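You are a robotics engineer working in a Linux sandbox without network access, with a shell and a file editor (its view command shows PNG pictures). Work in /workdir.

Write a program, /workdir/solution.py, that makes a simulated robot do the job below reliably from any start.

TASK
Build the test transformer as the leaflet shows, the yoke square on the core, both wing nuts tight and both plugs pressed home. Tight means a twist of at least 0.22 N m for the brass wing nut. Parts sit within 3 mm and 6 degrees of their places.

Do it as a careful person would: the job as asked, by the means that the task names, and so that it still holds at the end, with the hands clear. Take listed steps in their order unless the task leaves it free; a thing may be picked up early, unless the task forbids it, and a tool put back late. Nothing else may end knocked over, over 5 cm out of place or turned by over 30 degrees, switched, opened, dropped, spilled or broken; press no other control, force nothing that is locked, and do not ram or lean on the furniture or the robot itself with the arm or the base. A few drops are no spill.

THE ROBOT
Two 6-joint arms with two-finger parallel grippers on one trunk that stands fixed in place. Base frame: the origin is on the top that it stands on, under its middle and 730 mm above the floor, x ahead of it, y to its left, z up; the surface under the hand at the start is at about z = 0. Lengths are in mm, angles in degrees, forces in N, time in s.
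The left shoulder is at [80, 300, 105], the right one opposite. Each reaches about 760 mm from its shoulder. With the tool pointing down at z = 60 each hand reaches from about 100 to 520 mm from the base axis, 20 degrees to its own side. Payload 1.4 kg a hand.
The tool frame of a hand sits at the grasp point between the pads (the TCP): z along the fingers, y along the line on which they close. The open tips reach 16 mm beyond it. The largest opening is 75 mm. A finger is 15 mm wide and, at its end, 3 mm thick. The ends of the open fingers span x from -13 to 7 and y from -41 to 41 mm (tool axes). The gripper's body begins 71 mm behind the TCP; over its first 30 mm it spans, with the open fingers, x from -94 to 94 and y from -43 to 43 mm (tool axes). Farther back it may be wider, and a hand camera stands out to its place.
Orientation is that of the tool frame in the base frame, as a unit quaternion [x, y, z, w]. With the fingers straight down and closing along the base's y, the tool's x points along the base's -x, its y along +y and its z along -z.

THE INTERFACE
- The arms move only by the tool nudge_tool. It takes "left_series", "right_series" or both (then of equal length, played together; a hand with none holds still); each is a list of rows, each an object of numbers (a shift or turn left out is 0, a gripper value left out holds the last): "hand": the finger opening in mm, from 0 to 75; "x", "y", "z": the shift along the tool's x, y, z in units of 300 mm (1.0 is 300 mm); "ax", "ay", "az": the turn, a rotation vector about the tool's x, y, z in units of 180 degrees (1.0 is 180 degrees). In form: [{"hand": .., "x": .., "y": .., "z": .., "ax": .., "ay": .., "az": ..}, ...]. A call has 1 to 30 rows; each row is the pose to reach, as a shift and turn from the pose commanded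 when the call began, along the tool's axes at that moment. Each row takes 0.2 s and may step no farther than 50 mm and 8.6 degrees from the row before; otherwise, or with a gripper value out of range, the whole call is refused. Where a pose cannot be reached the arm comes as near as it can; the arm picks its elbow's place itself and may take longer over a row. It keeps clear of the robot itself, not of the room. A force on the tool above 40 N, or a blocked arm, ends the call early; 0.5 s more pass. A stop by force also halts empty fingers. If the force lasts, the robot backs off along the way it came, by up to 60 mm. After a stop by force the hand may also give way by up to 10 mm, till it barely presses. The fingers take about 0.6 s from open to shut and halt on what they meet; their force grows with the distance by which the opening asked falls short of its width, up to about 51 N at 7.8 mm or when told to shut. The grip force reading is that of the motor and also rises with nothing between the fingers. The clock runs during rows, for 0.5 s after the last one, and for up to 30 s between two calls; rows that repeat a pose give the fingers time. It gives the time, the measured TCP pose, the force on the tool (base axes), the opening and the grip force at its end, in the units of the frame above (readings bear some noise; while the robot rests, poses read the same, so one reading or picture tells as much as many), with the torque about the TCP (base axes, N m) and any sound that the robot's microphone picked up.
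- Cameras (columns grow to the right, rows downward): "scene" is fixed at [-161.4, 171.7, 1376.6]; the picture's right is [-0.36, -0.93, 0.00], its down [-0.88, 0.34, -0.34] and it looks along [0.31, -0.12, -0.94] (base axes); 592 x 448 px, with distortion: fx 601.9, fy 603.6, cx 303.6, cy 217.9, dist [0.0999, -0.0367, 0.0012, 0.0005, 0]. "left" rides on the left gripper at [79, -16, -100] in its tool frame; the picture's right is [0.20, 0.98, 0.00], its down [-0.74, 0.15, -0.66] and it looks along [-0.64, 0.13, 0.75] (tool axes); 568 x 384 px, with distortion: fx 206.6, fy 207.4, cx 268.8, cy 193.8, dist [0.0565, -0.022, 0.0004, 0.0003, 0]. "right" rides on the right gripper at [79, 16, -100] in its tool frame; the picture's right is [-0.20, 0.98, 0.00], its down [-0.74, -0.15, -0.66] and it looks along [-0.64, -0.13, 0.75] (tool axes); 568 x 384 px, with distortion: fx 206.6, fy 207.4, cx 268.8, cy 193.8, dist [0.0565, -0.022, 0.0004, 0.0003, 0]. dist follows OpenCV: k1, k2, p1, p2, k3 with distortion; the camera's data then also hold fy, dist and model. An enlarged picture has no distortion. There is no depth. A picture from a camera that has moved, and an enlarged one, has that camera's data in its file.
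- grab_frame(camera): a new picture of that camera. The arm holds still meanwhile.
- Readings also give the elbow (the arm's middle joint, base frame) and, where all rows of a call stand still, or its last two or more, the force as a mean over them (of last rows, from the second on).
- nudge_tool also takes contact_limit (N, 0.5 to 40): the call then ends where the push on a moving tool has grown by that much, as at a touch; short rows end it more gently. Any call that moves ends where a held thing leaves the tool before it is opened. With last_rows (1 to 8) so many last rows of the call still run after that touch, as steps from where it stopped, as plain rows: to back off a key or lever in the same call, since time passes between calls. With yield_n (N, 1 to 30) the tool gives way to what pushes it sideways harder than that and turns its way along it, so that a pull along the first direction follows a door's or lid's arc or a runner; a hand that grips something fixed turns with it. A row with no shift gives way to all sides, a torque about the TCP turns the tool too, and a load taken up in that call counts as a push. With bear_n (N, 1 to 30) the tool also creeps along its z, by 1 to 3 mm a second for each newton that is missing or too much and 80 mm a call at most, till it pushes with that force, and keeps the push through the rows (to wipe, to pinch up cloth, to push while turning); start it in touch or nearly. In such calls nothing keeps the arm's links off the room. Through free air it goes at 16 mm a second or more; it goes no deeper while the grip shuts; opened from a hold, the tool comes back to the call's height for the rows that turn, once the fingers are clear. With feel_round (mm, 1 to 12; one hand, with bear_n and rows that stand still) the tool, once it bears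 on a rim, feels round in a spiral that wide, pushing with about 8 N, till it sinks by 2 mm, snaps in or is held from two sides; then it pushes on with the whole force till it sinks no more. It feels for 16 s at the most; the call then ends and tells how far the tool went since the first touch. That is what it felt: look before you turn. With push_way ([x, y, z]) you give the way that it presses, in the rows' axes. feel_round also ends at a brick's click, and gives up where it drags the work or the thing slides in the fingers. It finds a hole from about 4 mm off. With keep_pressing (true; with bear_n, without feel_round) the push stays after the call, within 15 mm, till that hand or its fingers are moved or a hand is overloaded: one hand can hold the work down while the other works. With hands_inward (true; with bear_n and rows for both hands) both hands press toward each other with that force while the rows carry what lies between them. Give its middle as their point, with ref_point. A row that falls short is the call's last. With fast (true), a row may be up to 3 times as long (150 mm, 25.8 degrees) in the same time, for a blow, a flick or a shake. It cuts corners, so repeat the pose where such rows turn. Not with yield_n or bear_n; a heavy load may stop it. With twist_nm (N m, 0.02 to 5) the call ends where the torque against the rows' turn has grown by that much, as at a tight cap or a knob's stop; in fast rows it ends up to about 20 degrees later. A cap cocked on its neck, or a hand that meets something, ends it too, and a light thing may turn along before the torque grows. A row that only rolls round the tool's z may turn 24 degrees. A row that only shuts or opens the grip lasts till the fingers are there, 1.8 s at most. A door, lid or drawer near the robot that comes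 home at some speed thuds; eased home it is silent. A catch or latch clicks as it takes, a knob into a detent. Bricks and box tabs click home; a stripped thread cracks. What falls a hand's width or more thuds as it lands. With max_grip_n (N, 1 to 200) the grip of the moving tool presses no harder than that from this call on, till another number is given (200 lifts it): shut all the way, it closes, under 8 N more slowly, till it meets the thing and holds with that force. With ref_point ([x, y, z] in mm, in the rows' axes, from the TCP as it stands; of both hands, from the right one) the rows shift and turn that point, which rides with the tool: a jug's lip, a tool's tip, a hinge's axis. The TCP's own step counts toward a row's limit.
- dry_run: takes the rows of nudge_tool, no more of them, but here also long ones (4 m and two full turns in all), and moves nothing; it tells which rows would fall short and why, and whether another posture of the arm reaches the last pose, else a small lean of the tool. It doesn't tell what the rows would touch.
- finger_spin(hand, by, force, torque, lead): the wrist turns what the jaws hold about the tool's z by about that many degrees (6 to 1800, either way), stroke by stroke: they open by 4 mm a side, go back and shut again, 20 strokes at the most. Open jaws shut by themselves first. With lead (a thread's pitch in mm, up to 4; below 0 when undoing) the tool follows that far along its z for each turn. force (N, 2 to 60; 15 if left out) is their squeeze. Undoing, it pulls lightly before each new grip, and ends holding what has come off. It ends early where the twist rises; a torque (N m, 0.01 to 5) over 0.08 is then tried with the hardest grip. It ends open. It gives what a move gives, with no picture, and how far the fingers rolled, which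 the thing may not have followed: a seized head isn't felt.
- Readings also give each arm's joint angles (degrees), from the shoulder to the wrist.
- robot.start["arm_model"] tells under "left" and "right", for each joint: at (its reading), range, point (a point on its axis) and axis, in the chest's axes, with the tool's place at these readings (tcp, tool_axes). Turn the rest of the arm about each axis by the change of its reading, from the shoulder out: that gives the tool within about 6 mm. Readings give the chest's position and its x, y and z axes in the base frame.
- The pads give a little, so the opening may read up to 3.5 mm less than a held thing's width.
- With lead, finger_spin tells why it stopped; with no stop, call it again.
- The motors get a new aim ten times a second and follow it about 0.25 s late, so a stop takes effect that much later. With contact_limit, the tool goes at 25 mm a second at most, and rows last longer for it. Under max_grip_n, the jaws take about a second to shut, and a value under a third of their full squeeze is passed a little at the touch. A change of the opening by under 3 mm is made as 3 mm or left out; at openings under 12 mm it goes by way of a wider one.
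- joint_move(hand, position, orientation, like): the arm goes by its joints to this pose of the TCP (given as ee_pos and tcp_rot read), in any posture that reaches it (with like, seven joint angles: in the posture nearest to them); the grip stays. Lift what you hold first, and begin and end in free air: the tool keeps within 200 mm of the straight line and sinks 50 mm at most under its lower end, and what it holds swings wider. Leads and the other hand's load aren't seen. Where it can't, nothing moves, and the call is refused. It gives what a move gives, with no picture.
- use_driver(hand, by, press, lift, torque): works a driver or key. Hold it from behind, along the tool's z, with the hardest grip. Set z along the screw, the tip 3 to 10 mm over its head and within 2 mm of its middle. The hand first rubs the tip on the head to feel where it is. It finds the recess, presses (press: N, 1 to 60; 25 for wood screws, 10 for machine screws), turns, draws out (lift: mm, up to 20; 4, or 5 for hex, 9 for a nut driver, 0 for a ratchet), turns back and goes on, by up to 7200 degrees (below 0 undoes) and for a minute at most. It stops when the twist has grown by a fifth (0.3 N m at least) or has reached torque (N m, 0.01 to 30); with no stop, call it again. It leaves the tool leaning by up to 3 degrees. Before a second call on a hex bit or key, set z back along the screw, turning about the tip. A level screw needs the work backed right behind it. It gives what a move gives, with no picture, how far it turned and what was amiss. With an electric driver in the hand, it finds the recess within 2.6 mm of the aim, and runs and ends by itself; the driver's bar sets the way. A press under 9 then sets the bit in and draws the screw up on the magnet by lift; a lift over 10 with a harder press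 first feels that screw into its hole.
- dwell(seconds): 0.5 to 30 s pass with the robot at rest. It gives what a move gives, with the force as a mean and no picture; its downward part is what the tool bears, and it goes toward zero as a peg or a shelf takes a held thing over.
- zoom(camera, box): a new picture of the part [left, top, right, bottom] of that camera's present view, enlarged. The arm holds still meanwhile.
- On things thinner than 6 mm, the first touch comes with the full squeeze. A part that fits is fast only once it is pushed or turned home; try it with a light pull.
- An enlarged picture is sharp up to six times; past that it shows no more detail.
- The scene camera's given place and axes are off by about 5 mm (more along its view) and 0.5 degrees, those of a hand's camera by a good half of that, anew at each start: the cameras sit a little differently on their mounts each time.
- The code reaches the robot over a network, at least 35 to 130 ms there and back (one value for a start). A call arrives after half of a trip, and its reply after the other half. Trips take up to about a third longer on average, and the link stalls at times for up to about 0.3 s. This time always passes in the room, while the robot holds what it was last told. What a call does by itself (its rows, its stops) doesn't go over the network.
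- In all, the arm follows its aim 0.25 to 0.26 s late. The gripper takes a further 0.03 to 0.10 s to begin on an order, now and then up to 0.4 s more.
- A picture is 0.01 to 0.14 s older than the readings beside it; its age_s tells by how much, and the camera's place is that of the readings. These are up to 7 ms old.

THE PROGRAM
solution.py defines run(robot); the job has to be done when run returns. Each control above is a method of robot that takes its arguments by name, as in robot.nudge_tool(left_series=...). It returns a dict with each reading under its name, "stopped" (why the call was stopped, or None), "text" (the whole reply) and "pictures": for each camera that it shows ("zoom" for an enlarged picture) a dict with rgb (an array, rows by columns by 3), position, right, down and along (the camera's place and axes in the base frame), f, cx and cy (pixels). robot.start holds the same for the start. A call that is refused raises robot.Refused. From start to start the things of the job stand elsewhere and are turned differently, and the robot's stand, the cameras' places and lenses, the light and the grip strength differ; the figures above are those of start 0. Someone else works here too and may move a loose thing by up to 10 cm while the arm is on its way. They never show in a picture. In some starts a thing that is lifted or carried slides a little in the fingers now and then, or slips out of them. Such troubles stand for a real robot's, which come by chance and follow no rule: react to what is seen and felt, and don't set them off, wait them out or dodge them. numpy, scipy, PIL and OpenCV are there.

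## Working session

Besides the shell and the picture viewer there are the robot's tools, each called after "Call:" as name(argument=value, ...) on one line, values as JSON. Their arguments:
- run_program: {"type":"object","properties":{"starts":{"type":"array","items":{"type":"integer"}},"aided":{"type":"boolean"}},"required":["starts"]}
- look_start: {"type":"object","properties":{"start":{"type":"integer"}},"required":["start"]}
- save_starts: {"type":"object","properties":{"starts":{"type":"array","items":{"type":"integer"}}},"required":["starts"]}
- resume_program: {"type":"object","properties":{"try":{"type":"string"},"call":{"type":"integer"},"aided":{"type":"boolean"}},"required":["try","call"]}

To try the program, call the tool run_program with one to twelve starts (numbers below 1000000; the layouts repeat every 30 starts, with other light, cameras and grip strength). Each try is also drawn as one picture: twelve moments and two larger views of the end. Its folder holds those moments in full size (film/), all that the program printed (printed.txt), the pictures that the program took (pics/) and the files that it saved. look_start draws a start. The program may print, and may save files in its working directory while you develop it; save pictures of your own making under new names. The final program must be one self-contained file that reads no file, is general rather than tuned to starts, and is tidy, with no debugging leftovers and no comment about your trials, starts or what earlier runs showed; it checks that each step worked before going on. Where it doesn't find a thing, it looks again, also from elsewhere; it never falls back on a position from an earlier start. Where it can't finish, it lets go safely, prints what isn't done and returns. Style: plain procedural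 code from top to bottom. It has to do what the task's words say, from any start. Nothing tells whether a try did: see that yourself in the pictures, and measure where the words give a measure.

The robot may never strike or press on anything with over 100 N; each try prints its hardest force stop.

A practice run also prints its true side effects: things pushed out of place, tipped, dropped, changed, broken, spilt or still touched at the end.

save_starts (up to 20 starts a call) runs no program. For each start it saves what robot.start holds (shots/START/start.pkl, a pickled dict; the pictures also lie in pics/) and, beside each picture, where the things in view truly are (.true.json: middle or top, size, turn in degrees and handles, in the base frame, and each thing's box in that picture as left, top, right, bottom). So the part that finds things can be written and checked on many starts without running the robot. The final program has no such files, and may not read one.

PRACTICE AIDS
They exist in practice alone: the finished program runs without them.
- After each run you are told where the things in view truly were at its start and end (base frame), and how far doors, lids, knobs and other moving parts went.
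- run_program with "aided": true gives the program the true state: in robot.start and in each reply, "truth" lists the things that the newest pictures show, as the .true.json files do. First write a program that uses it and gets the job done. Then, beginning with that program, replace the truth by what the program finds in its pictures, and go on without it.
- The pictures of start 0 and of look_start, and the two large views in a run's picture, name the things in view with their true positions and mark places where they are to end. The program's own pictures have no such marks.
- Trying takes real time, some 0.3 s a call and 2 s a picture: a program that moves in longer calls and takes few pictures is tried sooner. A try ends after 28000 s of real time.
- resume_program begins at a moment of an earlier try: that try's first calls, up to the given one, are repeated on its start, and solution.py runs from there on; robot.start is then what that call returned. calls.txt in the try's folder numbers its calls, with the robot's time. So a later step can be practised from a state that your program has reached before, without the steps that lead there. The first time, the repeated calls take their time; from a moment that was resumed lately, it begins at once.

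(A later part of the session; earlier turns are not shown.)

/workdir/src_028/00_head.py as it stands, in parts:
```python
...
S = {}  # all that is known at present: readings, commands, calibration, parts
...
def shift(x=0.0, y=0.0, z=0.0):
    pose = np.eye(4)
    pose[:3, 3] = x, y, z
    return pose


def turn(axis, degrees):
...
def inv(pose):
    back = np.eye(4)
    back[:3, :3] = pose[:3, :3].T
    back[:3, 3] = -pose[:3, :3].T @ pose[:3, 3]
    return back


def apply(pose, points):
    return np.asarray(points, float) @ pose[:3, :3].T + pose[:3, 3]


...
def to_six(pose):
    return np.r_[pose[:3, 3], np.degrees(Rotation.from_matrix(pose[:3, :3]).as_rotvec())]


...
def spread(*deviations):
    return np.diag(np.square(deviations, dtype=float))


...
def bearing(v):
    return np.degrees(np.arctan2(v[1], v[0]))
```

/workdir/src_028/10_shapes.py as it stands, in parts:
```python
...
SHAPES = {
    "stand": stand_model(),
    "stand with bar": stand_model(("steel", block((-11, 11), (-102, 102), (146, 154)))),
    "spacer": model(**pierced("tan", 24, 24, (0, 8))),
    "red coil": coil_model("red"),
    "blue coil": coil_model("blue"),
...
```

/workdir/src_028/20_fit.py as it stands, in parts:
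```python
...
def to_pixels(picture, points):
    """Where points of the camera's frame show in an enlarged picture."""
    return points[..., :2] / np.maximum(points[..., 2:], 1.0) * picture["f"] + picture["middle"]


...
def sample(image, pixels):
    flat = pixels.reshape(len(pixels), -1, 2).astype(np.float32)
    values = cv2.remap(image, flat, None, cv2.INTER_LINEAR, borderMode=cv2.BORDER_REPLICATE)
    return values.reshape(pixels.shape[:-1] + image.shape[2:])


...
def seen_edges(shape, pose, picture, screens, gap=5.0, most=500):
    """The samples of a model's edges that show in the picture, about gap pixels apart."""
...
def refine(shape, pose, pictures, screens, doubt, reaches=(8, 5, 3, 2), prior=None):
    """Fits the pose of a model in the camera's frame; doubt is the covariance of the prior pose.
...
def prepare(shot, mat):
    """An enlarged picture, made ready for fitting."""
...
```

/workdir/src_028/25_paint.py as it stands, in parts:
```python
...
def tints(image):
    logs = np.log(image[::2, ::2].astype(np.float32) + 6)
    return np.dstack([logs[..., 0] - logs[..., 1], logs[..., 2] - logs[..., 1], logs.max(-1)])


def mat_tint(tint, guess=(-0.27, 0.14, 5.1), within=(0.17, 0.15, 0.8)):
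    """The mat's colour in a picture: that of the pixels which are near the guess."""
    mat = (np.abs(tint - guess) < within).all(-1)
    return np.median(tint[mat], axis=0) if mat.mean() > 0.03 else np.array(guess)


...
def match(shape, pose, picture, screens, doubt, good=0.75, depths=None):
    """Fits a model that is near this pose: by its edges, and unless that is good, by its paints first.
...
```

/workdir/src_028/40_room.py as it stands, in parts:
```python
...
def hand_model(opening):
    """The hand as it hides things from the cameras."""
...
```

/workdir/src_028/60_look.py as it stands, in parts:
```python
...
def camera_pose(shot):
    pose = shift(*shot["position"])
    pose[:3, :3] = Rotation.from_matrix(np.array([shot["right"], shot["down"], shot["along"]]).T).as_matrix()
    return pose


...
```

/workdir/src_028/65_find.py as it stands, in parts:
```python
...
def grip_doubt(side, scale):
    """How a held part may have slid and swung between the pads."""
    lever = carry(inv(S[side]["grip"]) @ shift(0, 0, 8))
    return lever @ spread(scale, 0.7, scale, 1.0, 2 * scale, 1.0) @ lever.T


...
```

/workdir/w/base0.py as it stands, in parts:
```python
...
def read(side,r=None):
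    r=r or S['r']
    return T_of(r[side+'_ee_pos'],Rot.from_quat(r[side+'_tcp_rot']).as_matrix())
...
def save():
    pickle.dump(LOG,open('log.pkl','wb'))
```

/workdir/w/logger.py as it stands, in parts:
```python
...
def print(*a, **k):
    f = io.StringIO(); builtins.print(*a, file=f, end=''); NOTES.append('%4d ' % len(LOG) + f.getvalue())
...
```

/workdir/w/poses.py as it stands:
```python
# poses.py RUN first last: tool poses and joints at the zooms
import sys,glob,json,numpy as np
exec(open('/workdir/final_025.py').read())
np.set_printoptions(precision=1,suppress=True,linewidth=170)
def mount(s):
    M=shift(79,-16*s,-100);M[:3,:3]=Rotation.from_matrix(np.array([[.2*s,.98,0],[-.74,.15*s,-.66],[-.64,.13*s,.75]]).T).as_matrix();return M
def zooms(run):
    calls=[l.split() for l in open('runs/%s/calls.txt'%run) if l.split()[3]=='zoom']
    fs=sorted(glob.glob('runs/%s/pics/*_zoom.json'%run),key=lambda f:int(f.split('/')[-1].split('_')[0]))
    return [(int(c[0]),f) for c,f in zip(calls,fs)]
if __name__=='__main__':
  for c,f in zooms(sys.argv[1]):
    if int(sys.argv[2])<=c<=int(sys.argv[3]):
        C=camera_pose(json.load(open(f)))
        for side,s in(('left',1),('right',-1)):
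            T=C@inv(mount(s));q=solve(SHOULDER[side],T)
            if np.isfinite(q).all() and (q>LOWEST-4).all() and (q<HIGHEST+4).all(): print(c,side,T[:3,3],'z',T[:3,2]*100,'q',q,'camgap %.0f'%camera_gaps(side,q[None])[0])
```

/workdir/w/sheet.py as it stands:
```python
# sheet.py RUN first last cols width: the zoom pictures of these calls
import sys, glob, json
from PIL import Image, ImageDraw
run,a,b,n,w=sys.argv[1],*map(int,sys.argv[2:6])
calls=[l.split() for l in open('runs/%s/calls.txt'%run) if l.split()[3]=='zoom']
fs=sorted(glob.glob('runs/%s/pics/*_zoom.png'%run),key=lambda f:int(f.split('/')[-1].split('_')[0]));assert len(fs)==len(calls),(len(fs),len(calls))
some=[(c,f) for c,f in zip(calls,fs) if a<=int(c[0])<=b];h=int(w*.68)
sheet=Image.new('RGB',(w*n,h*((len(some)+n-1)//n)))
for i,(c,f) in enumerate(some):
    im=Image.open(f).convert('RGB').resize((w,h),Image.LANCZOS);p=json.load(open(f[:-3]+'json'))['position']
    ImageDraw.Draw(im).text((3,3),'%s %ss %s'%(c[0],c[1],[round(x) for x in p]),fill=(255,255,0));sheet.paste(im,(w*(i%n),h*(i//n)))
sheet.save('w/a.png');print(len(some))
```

View /workdir/w/a.png

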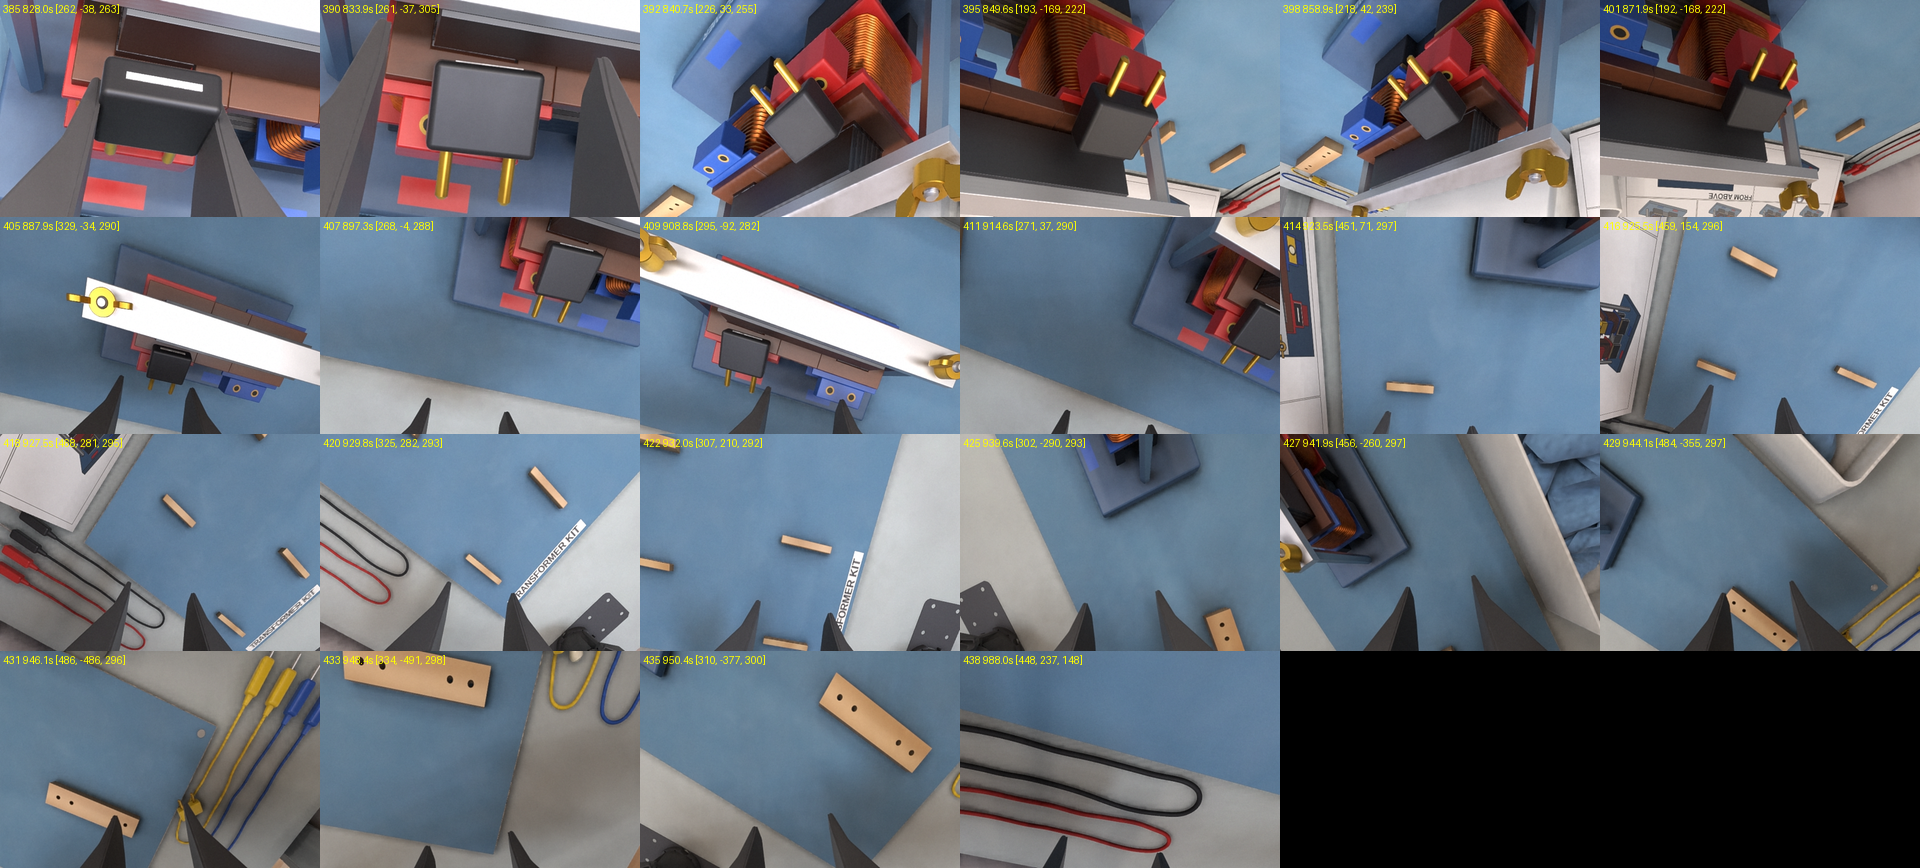

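```bash
cd /workdir; sed -n 355,390p runs/028_start252/calls.txt | awk '{printf "%s:%s:%s ",$1,$2,substr($4,1,1)}'; python3 w/sheet.py 028_start252 358 390 4 480; python3 w/poses.py 028_start252 358 390 | cut -c1-140
```

```text
355:773.0:n 356:774.6:n 357:776.3:n 358:776.4:z 359:783.9:n 360:784.0:z 361:786.6:n 362:787.4:n 363:788.6:n 364:790.5:n 365:795.9:n 366:796.8:j 367:800.2:n 368:800.4:z 369:805.0:n 370:805.1:z 371:806.7:n 372:808.4:n 373:810.0:n 374:810.1:z 375:817.5:n 376:818.4:n 377:818.5:z 378:819.1:z 379:820.2:z 380:824.1:n 381:824.2:z 382:825.8:n 383:825.9:z 384:827.9:n 385:828.0:z 386:830.2:n 387:831.0:n 388:832.3:n 389:833.7:n 390:833.9:z 12
358 right [ 317.6 -382.5   72.1] z [  -1.1    0.8 -100. ] q [-12.3   8.9  17.2  64.6   0.3 -37.1] camgap 104
360 left [247.6  78.1  83.7] z [  -1.6   -0.8 -100. ] q [-49.7  14.5   7.7  68.1  -1.    3.1] camgap 91
360 right [247.7  78.2  83.7] z [  -1.6   -0.8 -100. ] q [ 57.4  35.5 -22.6  78.    0.5  87.2] camgap 254
368 left [244.   65.8  89.8] z [ 30.8 -23.4 -92.2] q [-51.7  -5.3  28.   45.1   5.6 -22.4] camgap 120
368 right [244.1  66.   89.8] z [ 30.8 -23.4 -92.2] q [ 66.6  41.7 -34.5  88.6 -22.1  72.9] camgap 209
370 left [239.9  65.8  48.5] z [ 30.6 -23.5 -92.3] q [-52.4  -3.5  36.1  35.5   5.7 -22.9] camgap 115
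370 right [239.9  65.9  48.5] z [ 30.6 -23.5 -92.3] q [ 67.   41.  -24.   79.  -21.9  73.6] camgap 236
374 left [239.6  66.1  75.4] z [ 31.1 -23.5 -92.1] q [-52.5  -5.5  31.5  41.8   6.  -22.9] camgap 117
374 right [239.7  66.3  75.4] z [ 31.1 -23.5 -92.1] q [ 67.2  40.9 -29.8  84.9 -22.2  73.8] camgap 221
377 left [288.5 -62.9 155.5] z [ 93.1  -3.  -36.3] q [-81.   19.5  20.6  24.   66.2 111.8] camgap 214
378 left [288.5 -62.9 155.5] z [ 93.1  -3.  -36.3] q [-81.   19.5  20.6  24.   66.2 111.8] camgap 214
379 left [288.5 -62.8 155.5] z [ 93.1  -3.  -36.3] q [-81.   19.5  20.6  24.   66.2 111.8] camgap 214
381 left [290.  -63.9 143.1] z [ 79.1  -3.3 -61.1] q [-78.8  19.2  11.5  42.4  50.3 104.7] camgap 235
383 left [289.9 -64.3 142.4] z [ 77.5  -3.3 -63.1] q [-78.6  19.1  10.8  43.7  48.9 105. ] camgap 237
385 left [288.9 -65.  140.2] z [ 77.   -3.8 -63.7] q [-78.6  19.2  10.9  43.4  48.3 104.8] camgap 238
390 left [291.7 -62.8 183.1] z [ 78.7  -3.5 -61.6] q [-78.5  16.9   5.1  50.8  49.8 105.7] camgap 237
```

View /workdir/w/a.png

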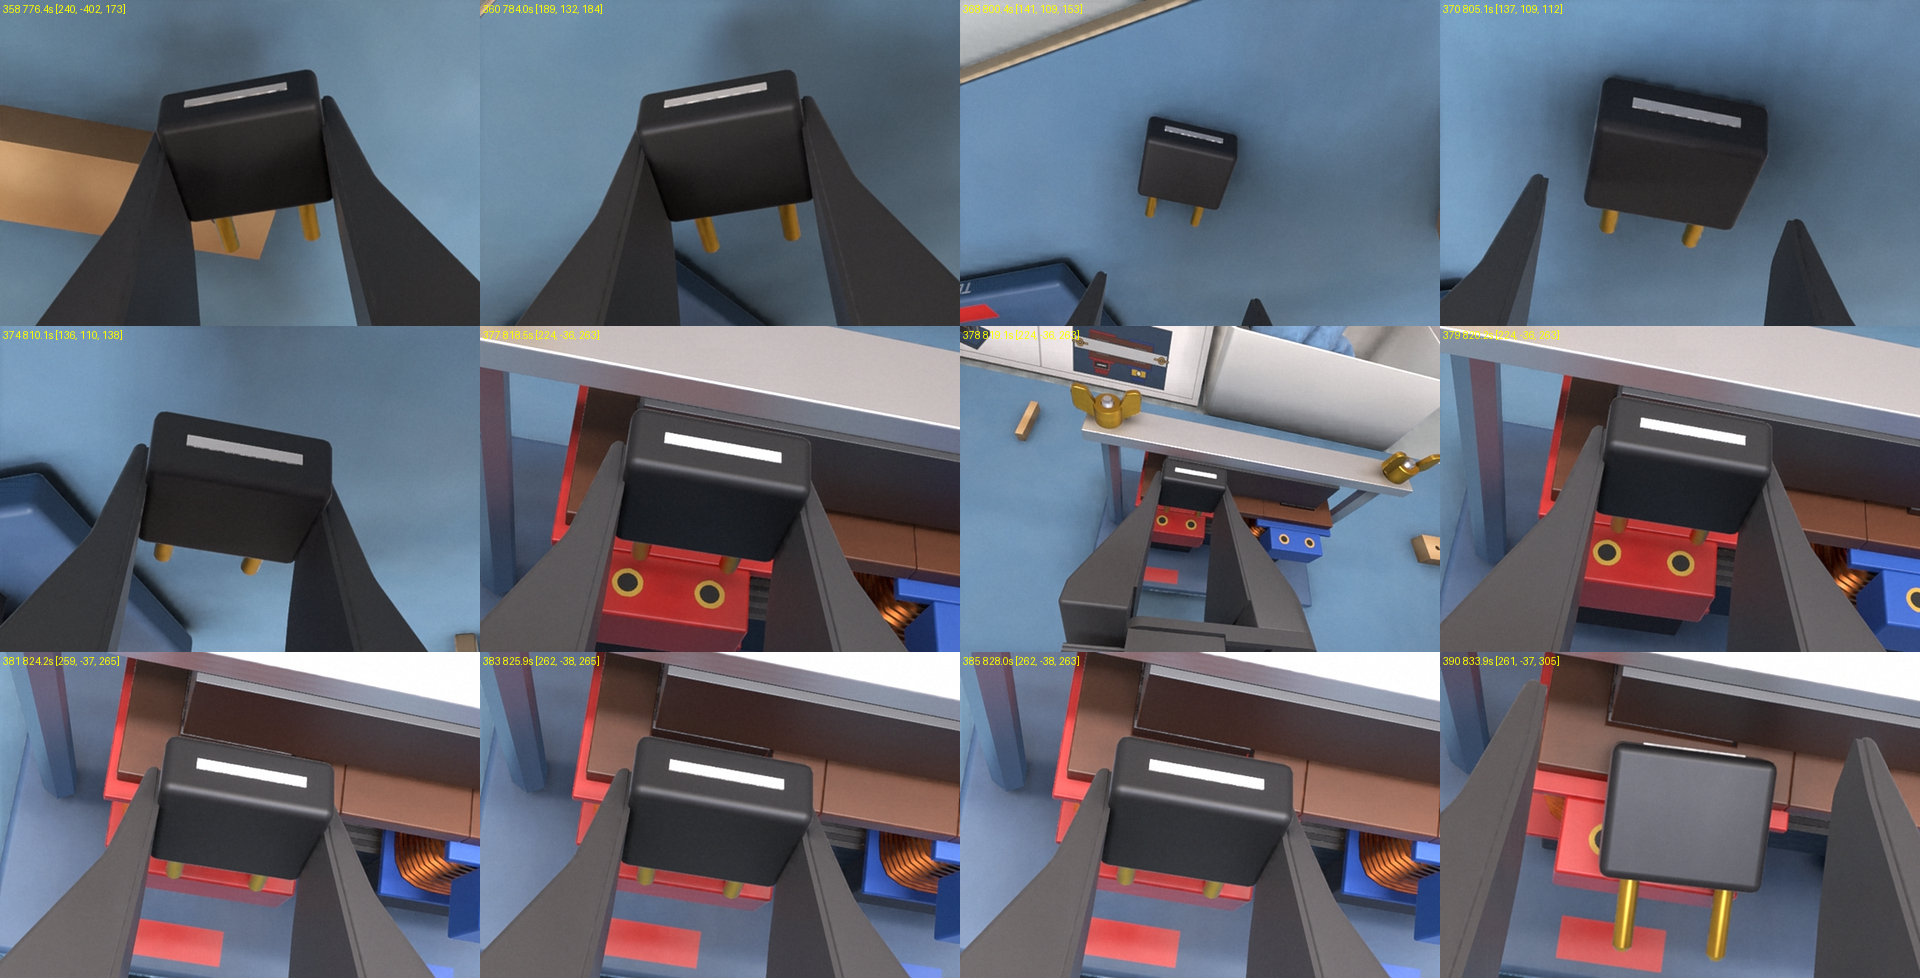

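```bash
cd /workdir; cat > w/plug252.py <<'EOF'
import sys,pickle,json,glob
exec(''.join(open(f).read() for f in sorted(glob.glob('/workdir/src/*.py'))))
from PIL import Image
np.set_printoptions(precision=1,suppress=True,linewidth=170)
st=pickle.load(open('runs/027_start222/state_205.pkl','rb'));S.update(st)
run='028_start252'
calls=[l.split() for l in open('runs/%s/calls.txt'%run) if l.split()[3]=='zoom']
fs=sorted(glob.glob('runs/%s/pics/*_zoom.json'%run),key=lambda f:int(f.split('/')[-1].split('_')[0]))
Z={int(c[0]):f for c,f in zip(calls,fs)}
mat=mat_tint(tints(np.array(Image.open(sorted(glob.glob('runs/%s/pics/*_left.png'%run))[0]).convert('RGB'))))
def load(c):
    shot=json.load(open(Z[c]));shot['rgb']=np.array(Image.open(Z[c][:-4]+'png').convert('RGB'))
    return prepare(shot,mat),camera_pose(shot)
def draw(pic,items):
    im=pic['image'].astype(np.uint8).copy()
    for shape,pose,col in items:
        e=seen_edges(shape,pose,pic,[],2.0,3000)
        for p in to_pixels(pic,apply(pose,e[:,:3]))+0.5: cv2.circle(im,tuple(int(v) for v in p),1,col,-1)
    return im
shape=SHAPES['bridging plug'];back=inv(S['left']['read mount'])
screens=[(hand_model(31),back,1.5)]
if __name__=='__main__':
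  pic,C=load(374);T=C@back
  best=None
  for z in (-2,2):
    for dx in (-4,0,4):
      for yaw in (-37,):
        pose=shift(*T[:3,3])@turn('z',bearing(T[:2,2]))@shift(dx+4,0,z-8)@turn('y',90)@shift(0,0,-15)
        f=match(shape,inv(C)@pose,pic,screens,spread(3,2,3,3,5,3),0.9)
        if best is None or f['worth']>best['worth']: best=f
  print('374',best['met'],best['like'],best['worth'],(C@best['pose'])[:3,2]*100)
  pickle.dump(best['pose'],open('w/p252.pkl','wb'))
  ims=[draw(pic,[(shape,best['pose'],(0,255,0))])]
  S['left']['grip']=S['left']['read mount']@best['pose']
  for c in (377,379,381,383,385):
    pic,C=load(c);items=[]
    for scale,col in ((1,(0,255,0)),(2,(0,255,255)),(6,(255,0,255))):
        f=match(shape,best['pose'],pic,screens,grip_doubt('left',scale),0.75)
        print(c,scale,'met %.2f like %.2f worth %.2f n %d sup %.2f'%(f['met'],f['like'],f['worth'],f['count'],f['support']),to_six(inv(best['pose'])@f['pose']))
        items.append((shape,f['pose'],col))
    ims.append(draw(pic,items[1:2]))
  Image.fromarray(np.vstack([np.hstack(ims[:3]),np.hstack(ims[3:])])).save('w/a.png')
EOF
python3 w/plug252.py
```

```text
374 0.4625 0.6431247556906364 0.4593201995069194 [ 85.1 -52.6  -1.5]
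377 1 met 0.48 like 0.40 worth 0.36 n 167 sup 0.30 [ 0.9 -0.8 -0.   0.1 -2.3 -0. ]
377 2 met 0.47 like 0.37 worth 0.34 n 169 sup 0.23 [-0.2  0.2 -1.4 -0.2 -1.2  0.1]
377 6 met 0.40 like 0.59 worth 0.38 n 188 sup 0.14 [  0.7  -0.5 -11.3  -0.6 -19.7   0.5]
379 1 met 0.48 like 0.37 worth 0.34 n 155 sup 0.24 [ 0.5 -0.  -0.6 -0.1 -1.9 -0. ]
379 2 met 0.48 like 0.39 worth 0.35 n 157 sup 0.24 [-0.5 -0.1 -1.8 -0.2 -0.9 -0. ]
379 6 met 0.44 like 0.59 worth 0.41 n 177 sup 0.14 [  0.8  -0.5 -11.3  -0.5 -19.9   0.4]
381 1 met 0.47 like 0.69 worth 0.49 n 156 sup 0.19 [ 0.7 -0.9  0.2  0.2 -1.3  0.1]
381 2 met 0.48 like 0.70 worth 0.50 n 156 sup 0.18 [ 1.2 -0.7  0.9  0.  -2.   0.2]
381 6 met 0.48 like 0.69 worth 0.50 n 150 sup 0.17 [ 3.7  0.4  3.7 -0.  -4.8  0.3]
383 1 met 0.52 like 0.60 worth 0.49 n 164 sup 0.35 [-0.1  0.6 -0.5 -0.  -0.2  0.1]
383 2 met 0.48 like 0.59 worth 0.46 n 165 sup 0.34 [-0.4  0.5 -0.8  0.1  0.1  0.1]
383 6 met 0.50 like 0.59 worth 0.47 n 166 sup 0.30 [-1.7 -0.  -2.4 -0.1  1.4  0.1]
385 1 met 0.46 like 0.61 worth 0.45 n 166 sup 0.28 [ 0.1  0.6 -0.3  0.3 -0.5  0. ]
385 2 met 0.52 like 0.61 worth 0.49 n 163 sup 0.34 [-0.4  0.6 -0.9  0.1 -0.1  0. ]
385 6 met 0.47 like 0.61 worth 0.45 n 153 sup 0.19 [ 3.6  0.5  3.9 -0.2 -4.4  0.2]
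```

View /workdir/w/a.png

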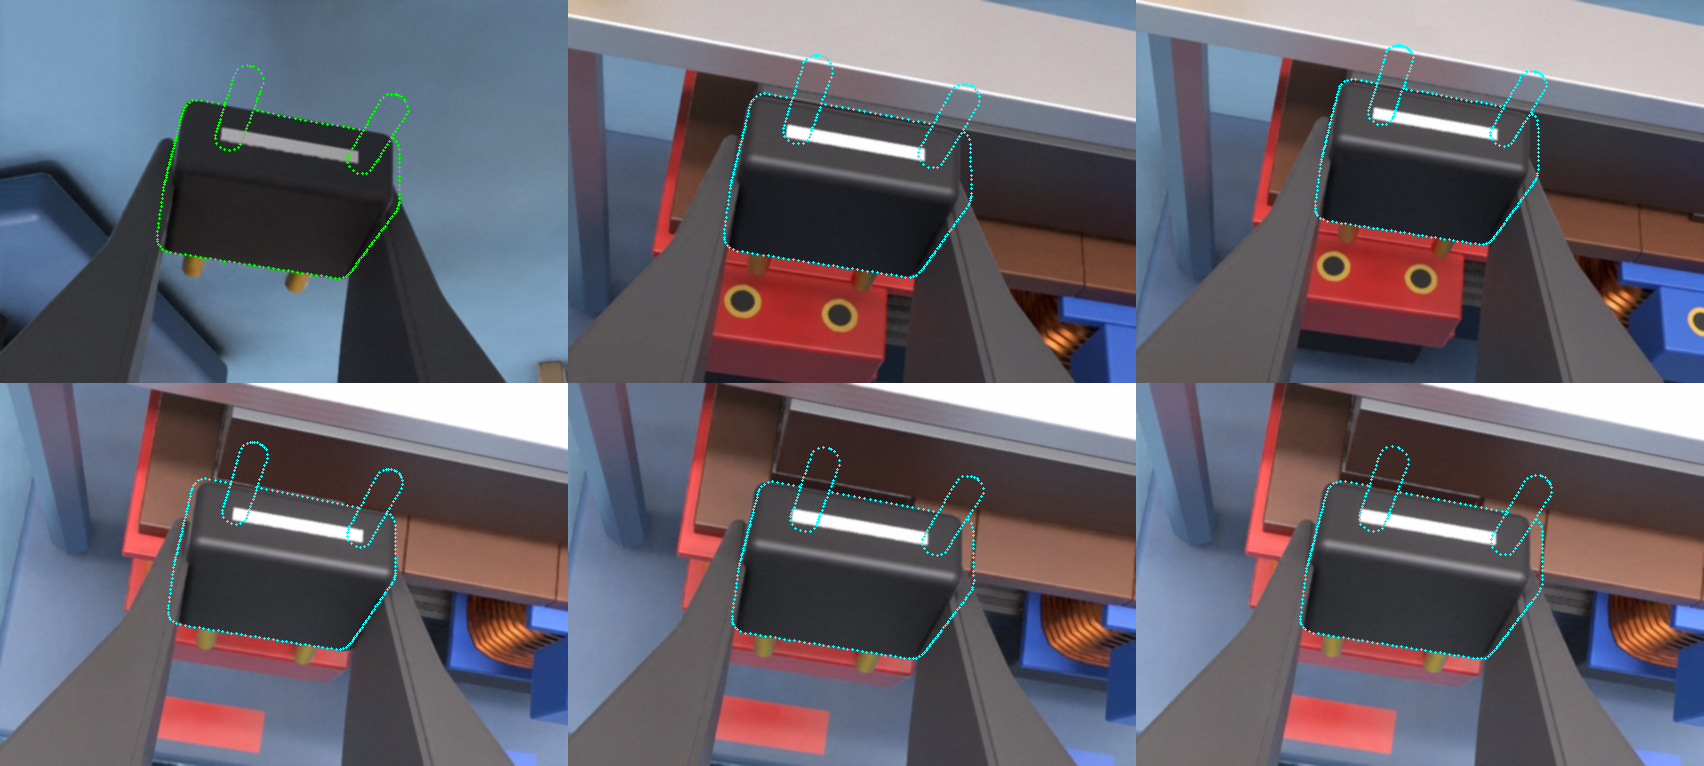

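```bash
cd /workdir; sed -i "s/turn('y',90)@shift(0,0,-15)/turn('y',90)@turn('x',180)@shift(0,0,-15)/" w/plug252.py; python3 - <<'EOF'
s=open('/workdir/w/plug252.py').read()
s=s.replace("back=inv(S['left']['read mount'])","back=inv(S['left']['mount'])").replace("S['left']['read mount']@best","S['left']['mount']@best")
open('/workdir/w/plug252.py','w').write(s)
EOF
python3 w/plug252.py
```

```text
374 0.9901960784313726 0.8820012038801223 1.0829965599834215 [-87.2  48.7  -4.1]
377 1 met 0.95 like 0.43 worth 0.74 n 103 sup 1.00 [-0.1 -0.1  0.2 -0.1  0.5 -0. ]
377 2 met 0.97 like 0.43 worth 0.75 n 101 sup 1.00 [-0.1 -0.1  0.2 -0.   0.5 -0. ]
377 6 met 0.78 like 0.59 worth 0.74 n 78 sup 0.82 [ 0.  -0.2 -4.  -0.2 -8.7  0. ]
379 1 met 0.99 like 0.40 worth 0.74 n 96 sup 1.00 [-0.1 -0.   0.2 -0.   0.4 -0. ]
379 2 met 0.87 like 0.38 worth 0.64 n 99 sup 0.86 [-0.5  0.1  0.7  0.1  2.1  0.1]
379 6 met 0.87 like 0.38 worth 0.64 n 100 sup 0.85 [-0.5  0.1  0.7  0.1  2.1  0.1]
381 1 met 0.82 like 0.76 worth 0.86 n 99 sup 0.89 [-0.  -0.   0.1 -0.   0.7 -0.1]
381 2 met 0.90 like 0.75 worth 0.94 n 100 sup 0.92 [ 0.  -0.   0.  -0.   0.7 -0.1]
381 6 met 0.91 like 0.75 worth 0.95 n 100 sup 0.92 [ 0.  -0.   0.  -0.   0.8 -0.1]
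383 1 met 0.91 like 0.63 worth 0.89 n 100 sup 0.98 [ 0.  -0.  -0.  -0.1  0.6 -0.1]
383 2 met 0.91 like 0.63 worth 0.90 n 103 sup 0.98 [ 0.1 -0.1 -0.1 -0.   0.7 -0.1]
383 6 met 0.91 like 0.63 worth 0.90 n 103 sup 0.98 [ 0.1 -0.1 -0.1 -0.   0.7 -0.1]
385 1 met 0.90 like 0.64 worth 0.89 n 102 sup 0.97 [-0.1  0.   0.2 -0.   0.7 -0.2]
385 2 met 0.90 like 0.64 worth 0.89 n 102 sup 0.97 [-0.1 -0.   0.1 -0.   0.7 -0.2]
385 6 met 0.90 like 0.64 worth 0.89 n 102 sup 0.97 [-0.  -0.   0.1 -0.   0.7 -0.2]
```

View /workdir/w/a.png

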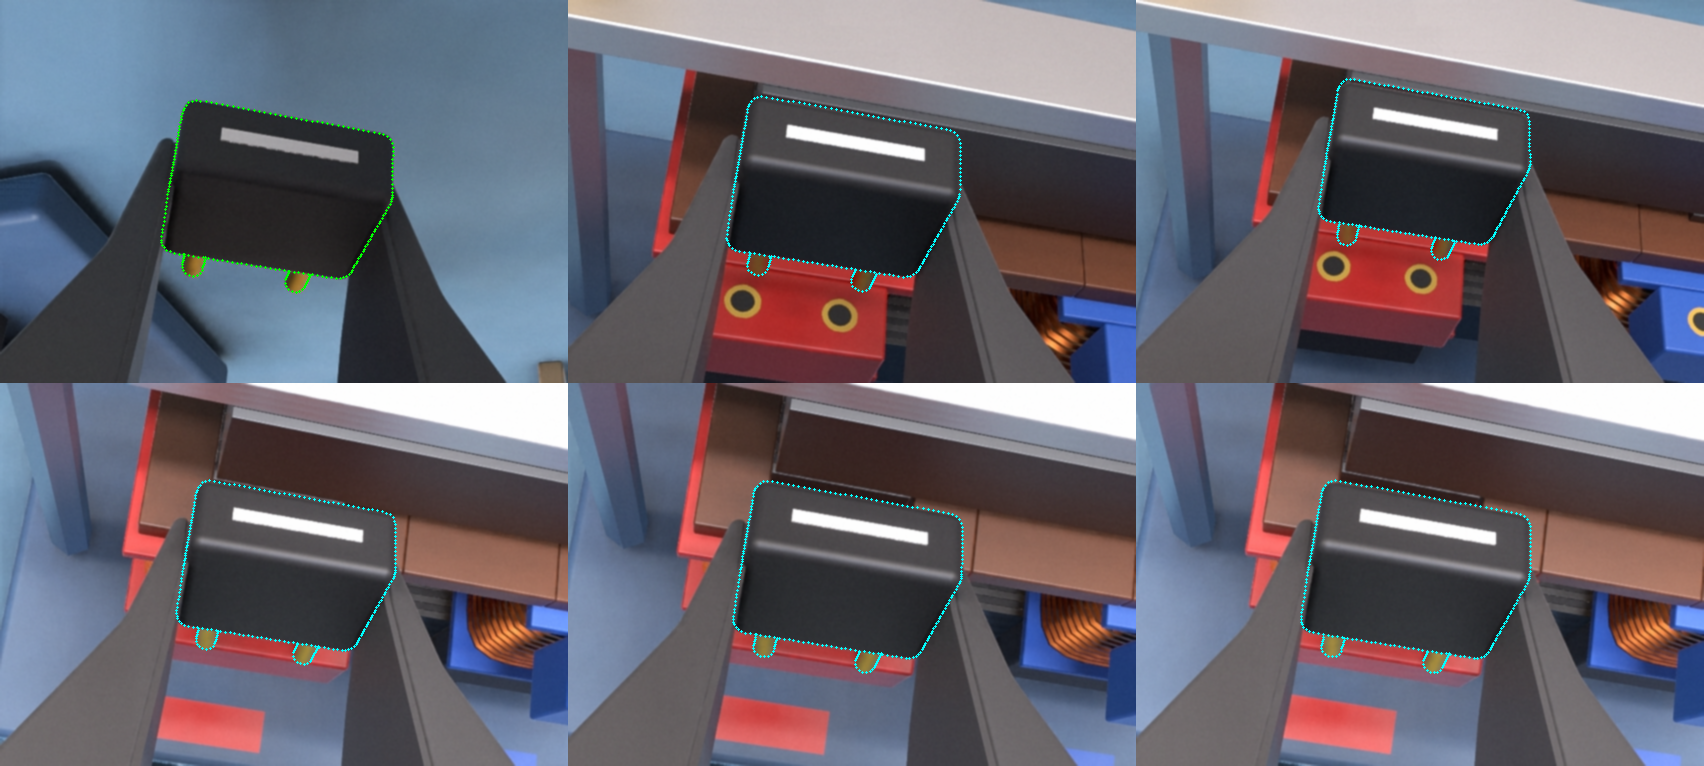

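```bash
cd /workdir; cat > w/stripe.py <<'EOF'
exec(open('w/plug252.py').read().split("if __name__")[0])
np.set_printoptions(precision=2)
P=pickle.load(open('w/p252.pkl','rb'));S['left']['grip']=S['left']['mount']@P
for c in (374,377,379,381,383,385):
    pic,C=load(c);f=refine(shape,P,[pic],screens,grip_doubt('left',1));pose=f['pose']
    xs,ys=np.arange(-6,6,.05),np.arange(-15,15,.05)
    pts=np.stack(np.meshgrid(xs,ys,[26.0],indexing='ij'),-1)[:,:,0]
    v=sample(pic['image'],to_pixels(pic,apply(pose,pts))).mean(-1)
    inner=v[20:-20,40:-40];m=inner>(np.median(inner)+inner.max())/2
    i,j=np.nonzero(m);print(c,'x',np.percentile(xs[20:-20][i],[0.3,99.7]),'y',np.percentile(ys[40:-40][j],[0.1,99.9]))
EOF
python3 w/stripe.py; python3 w/sheet.py 028_start252 150 205 6 320; cp w/a.png w/b.png;  python3 w/sheet.py 028_start259 195 330 8 240
```

```text
374 x [-1.   1.3] y [-10.15  10.1 ]
377 x [-1.15  1.15] y [-10.05  10.2 ]
379 x [-1.1   1.15] y [-10.05  10.15]
381 x [-1.35  1.05] y [-10.15  10.15]
383 x [-1.25  1.1 ] y [-10.2  10.1]
385 x [-1.35  1.05] y [-10.2  10.1]
20
57
```

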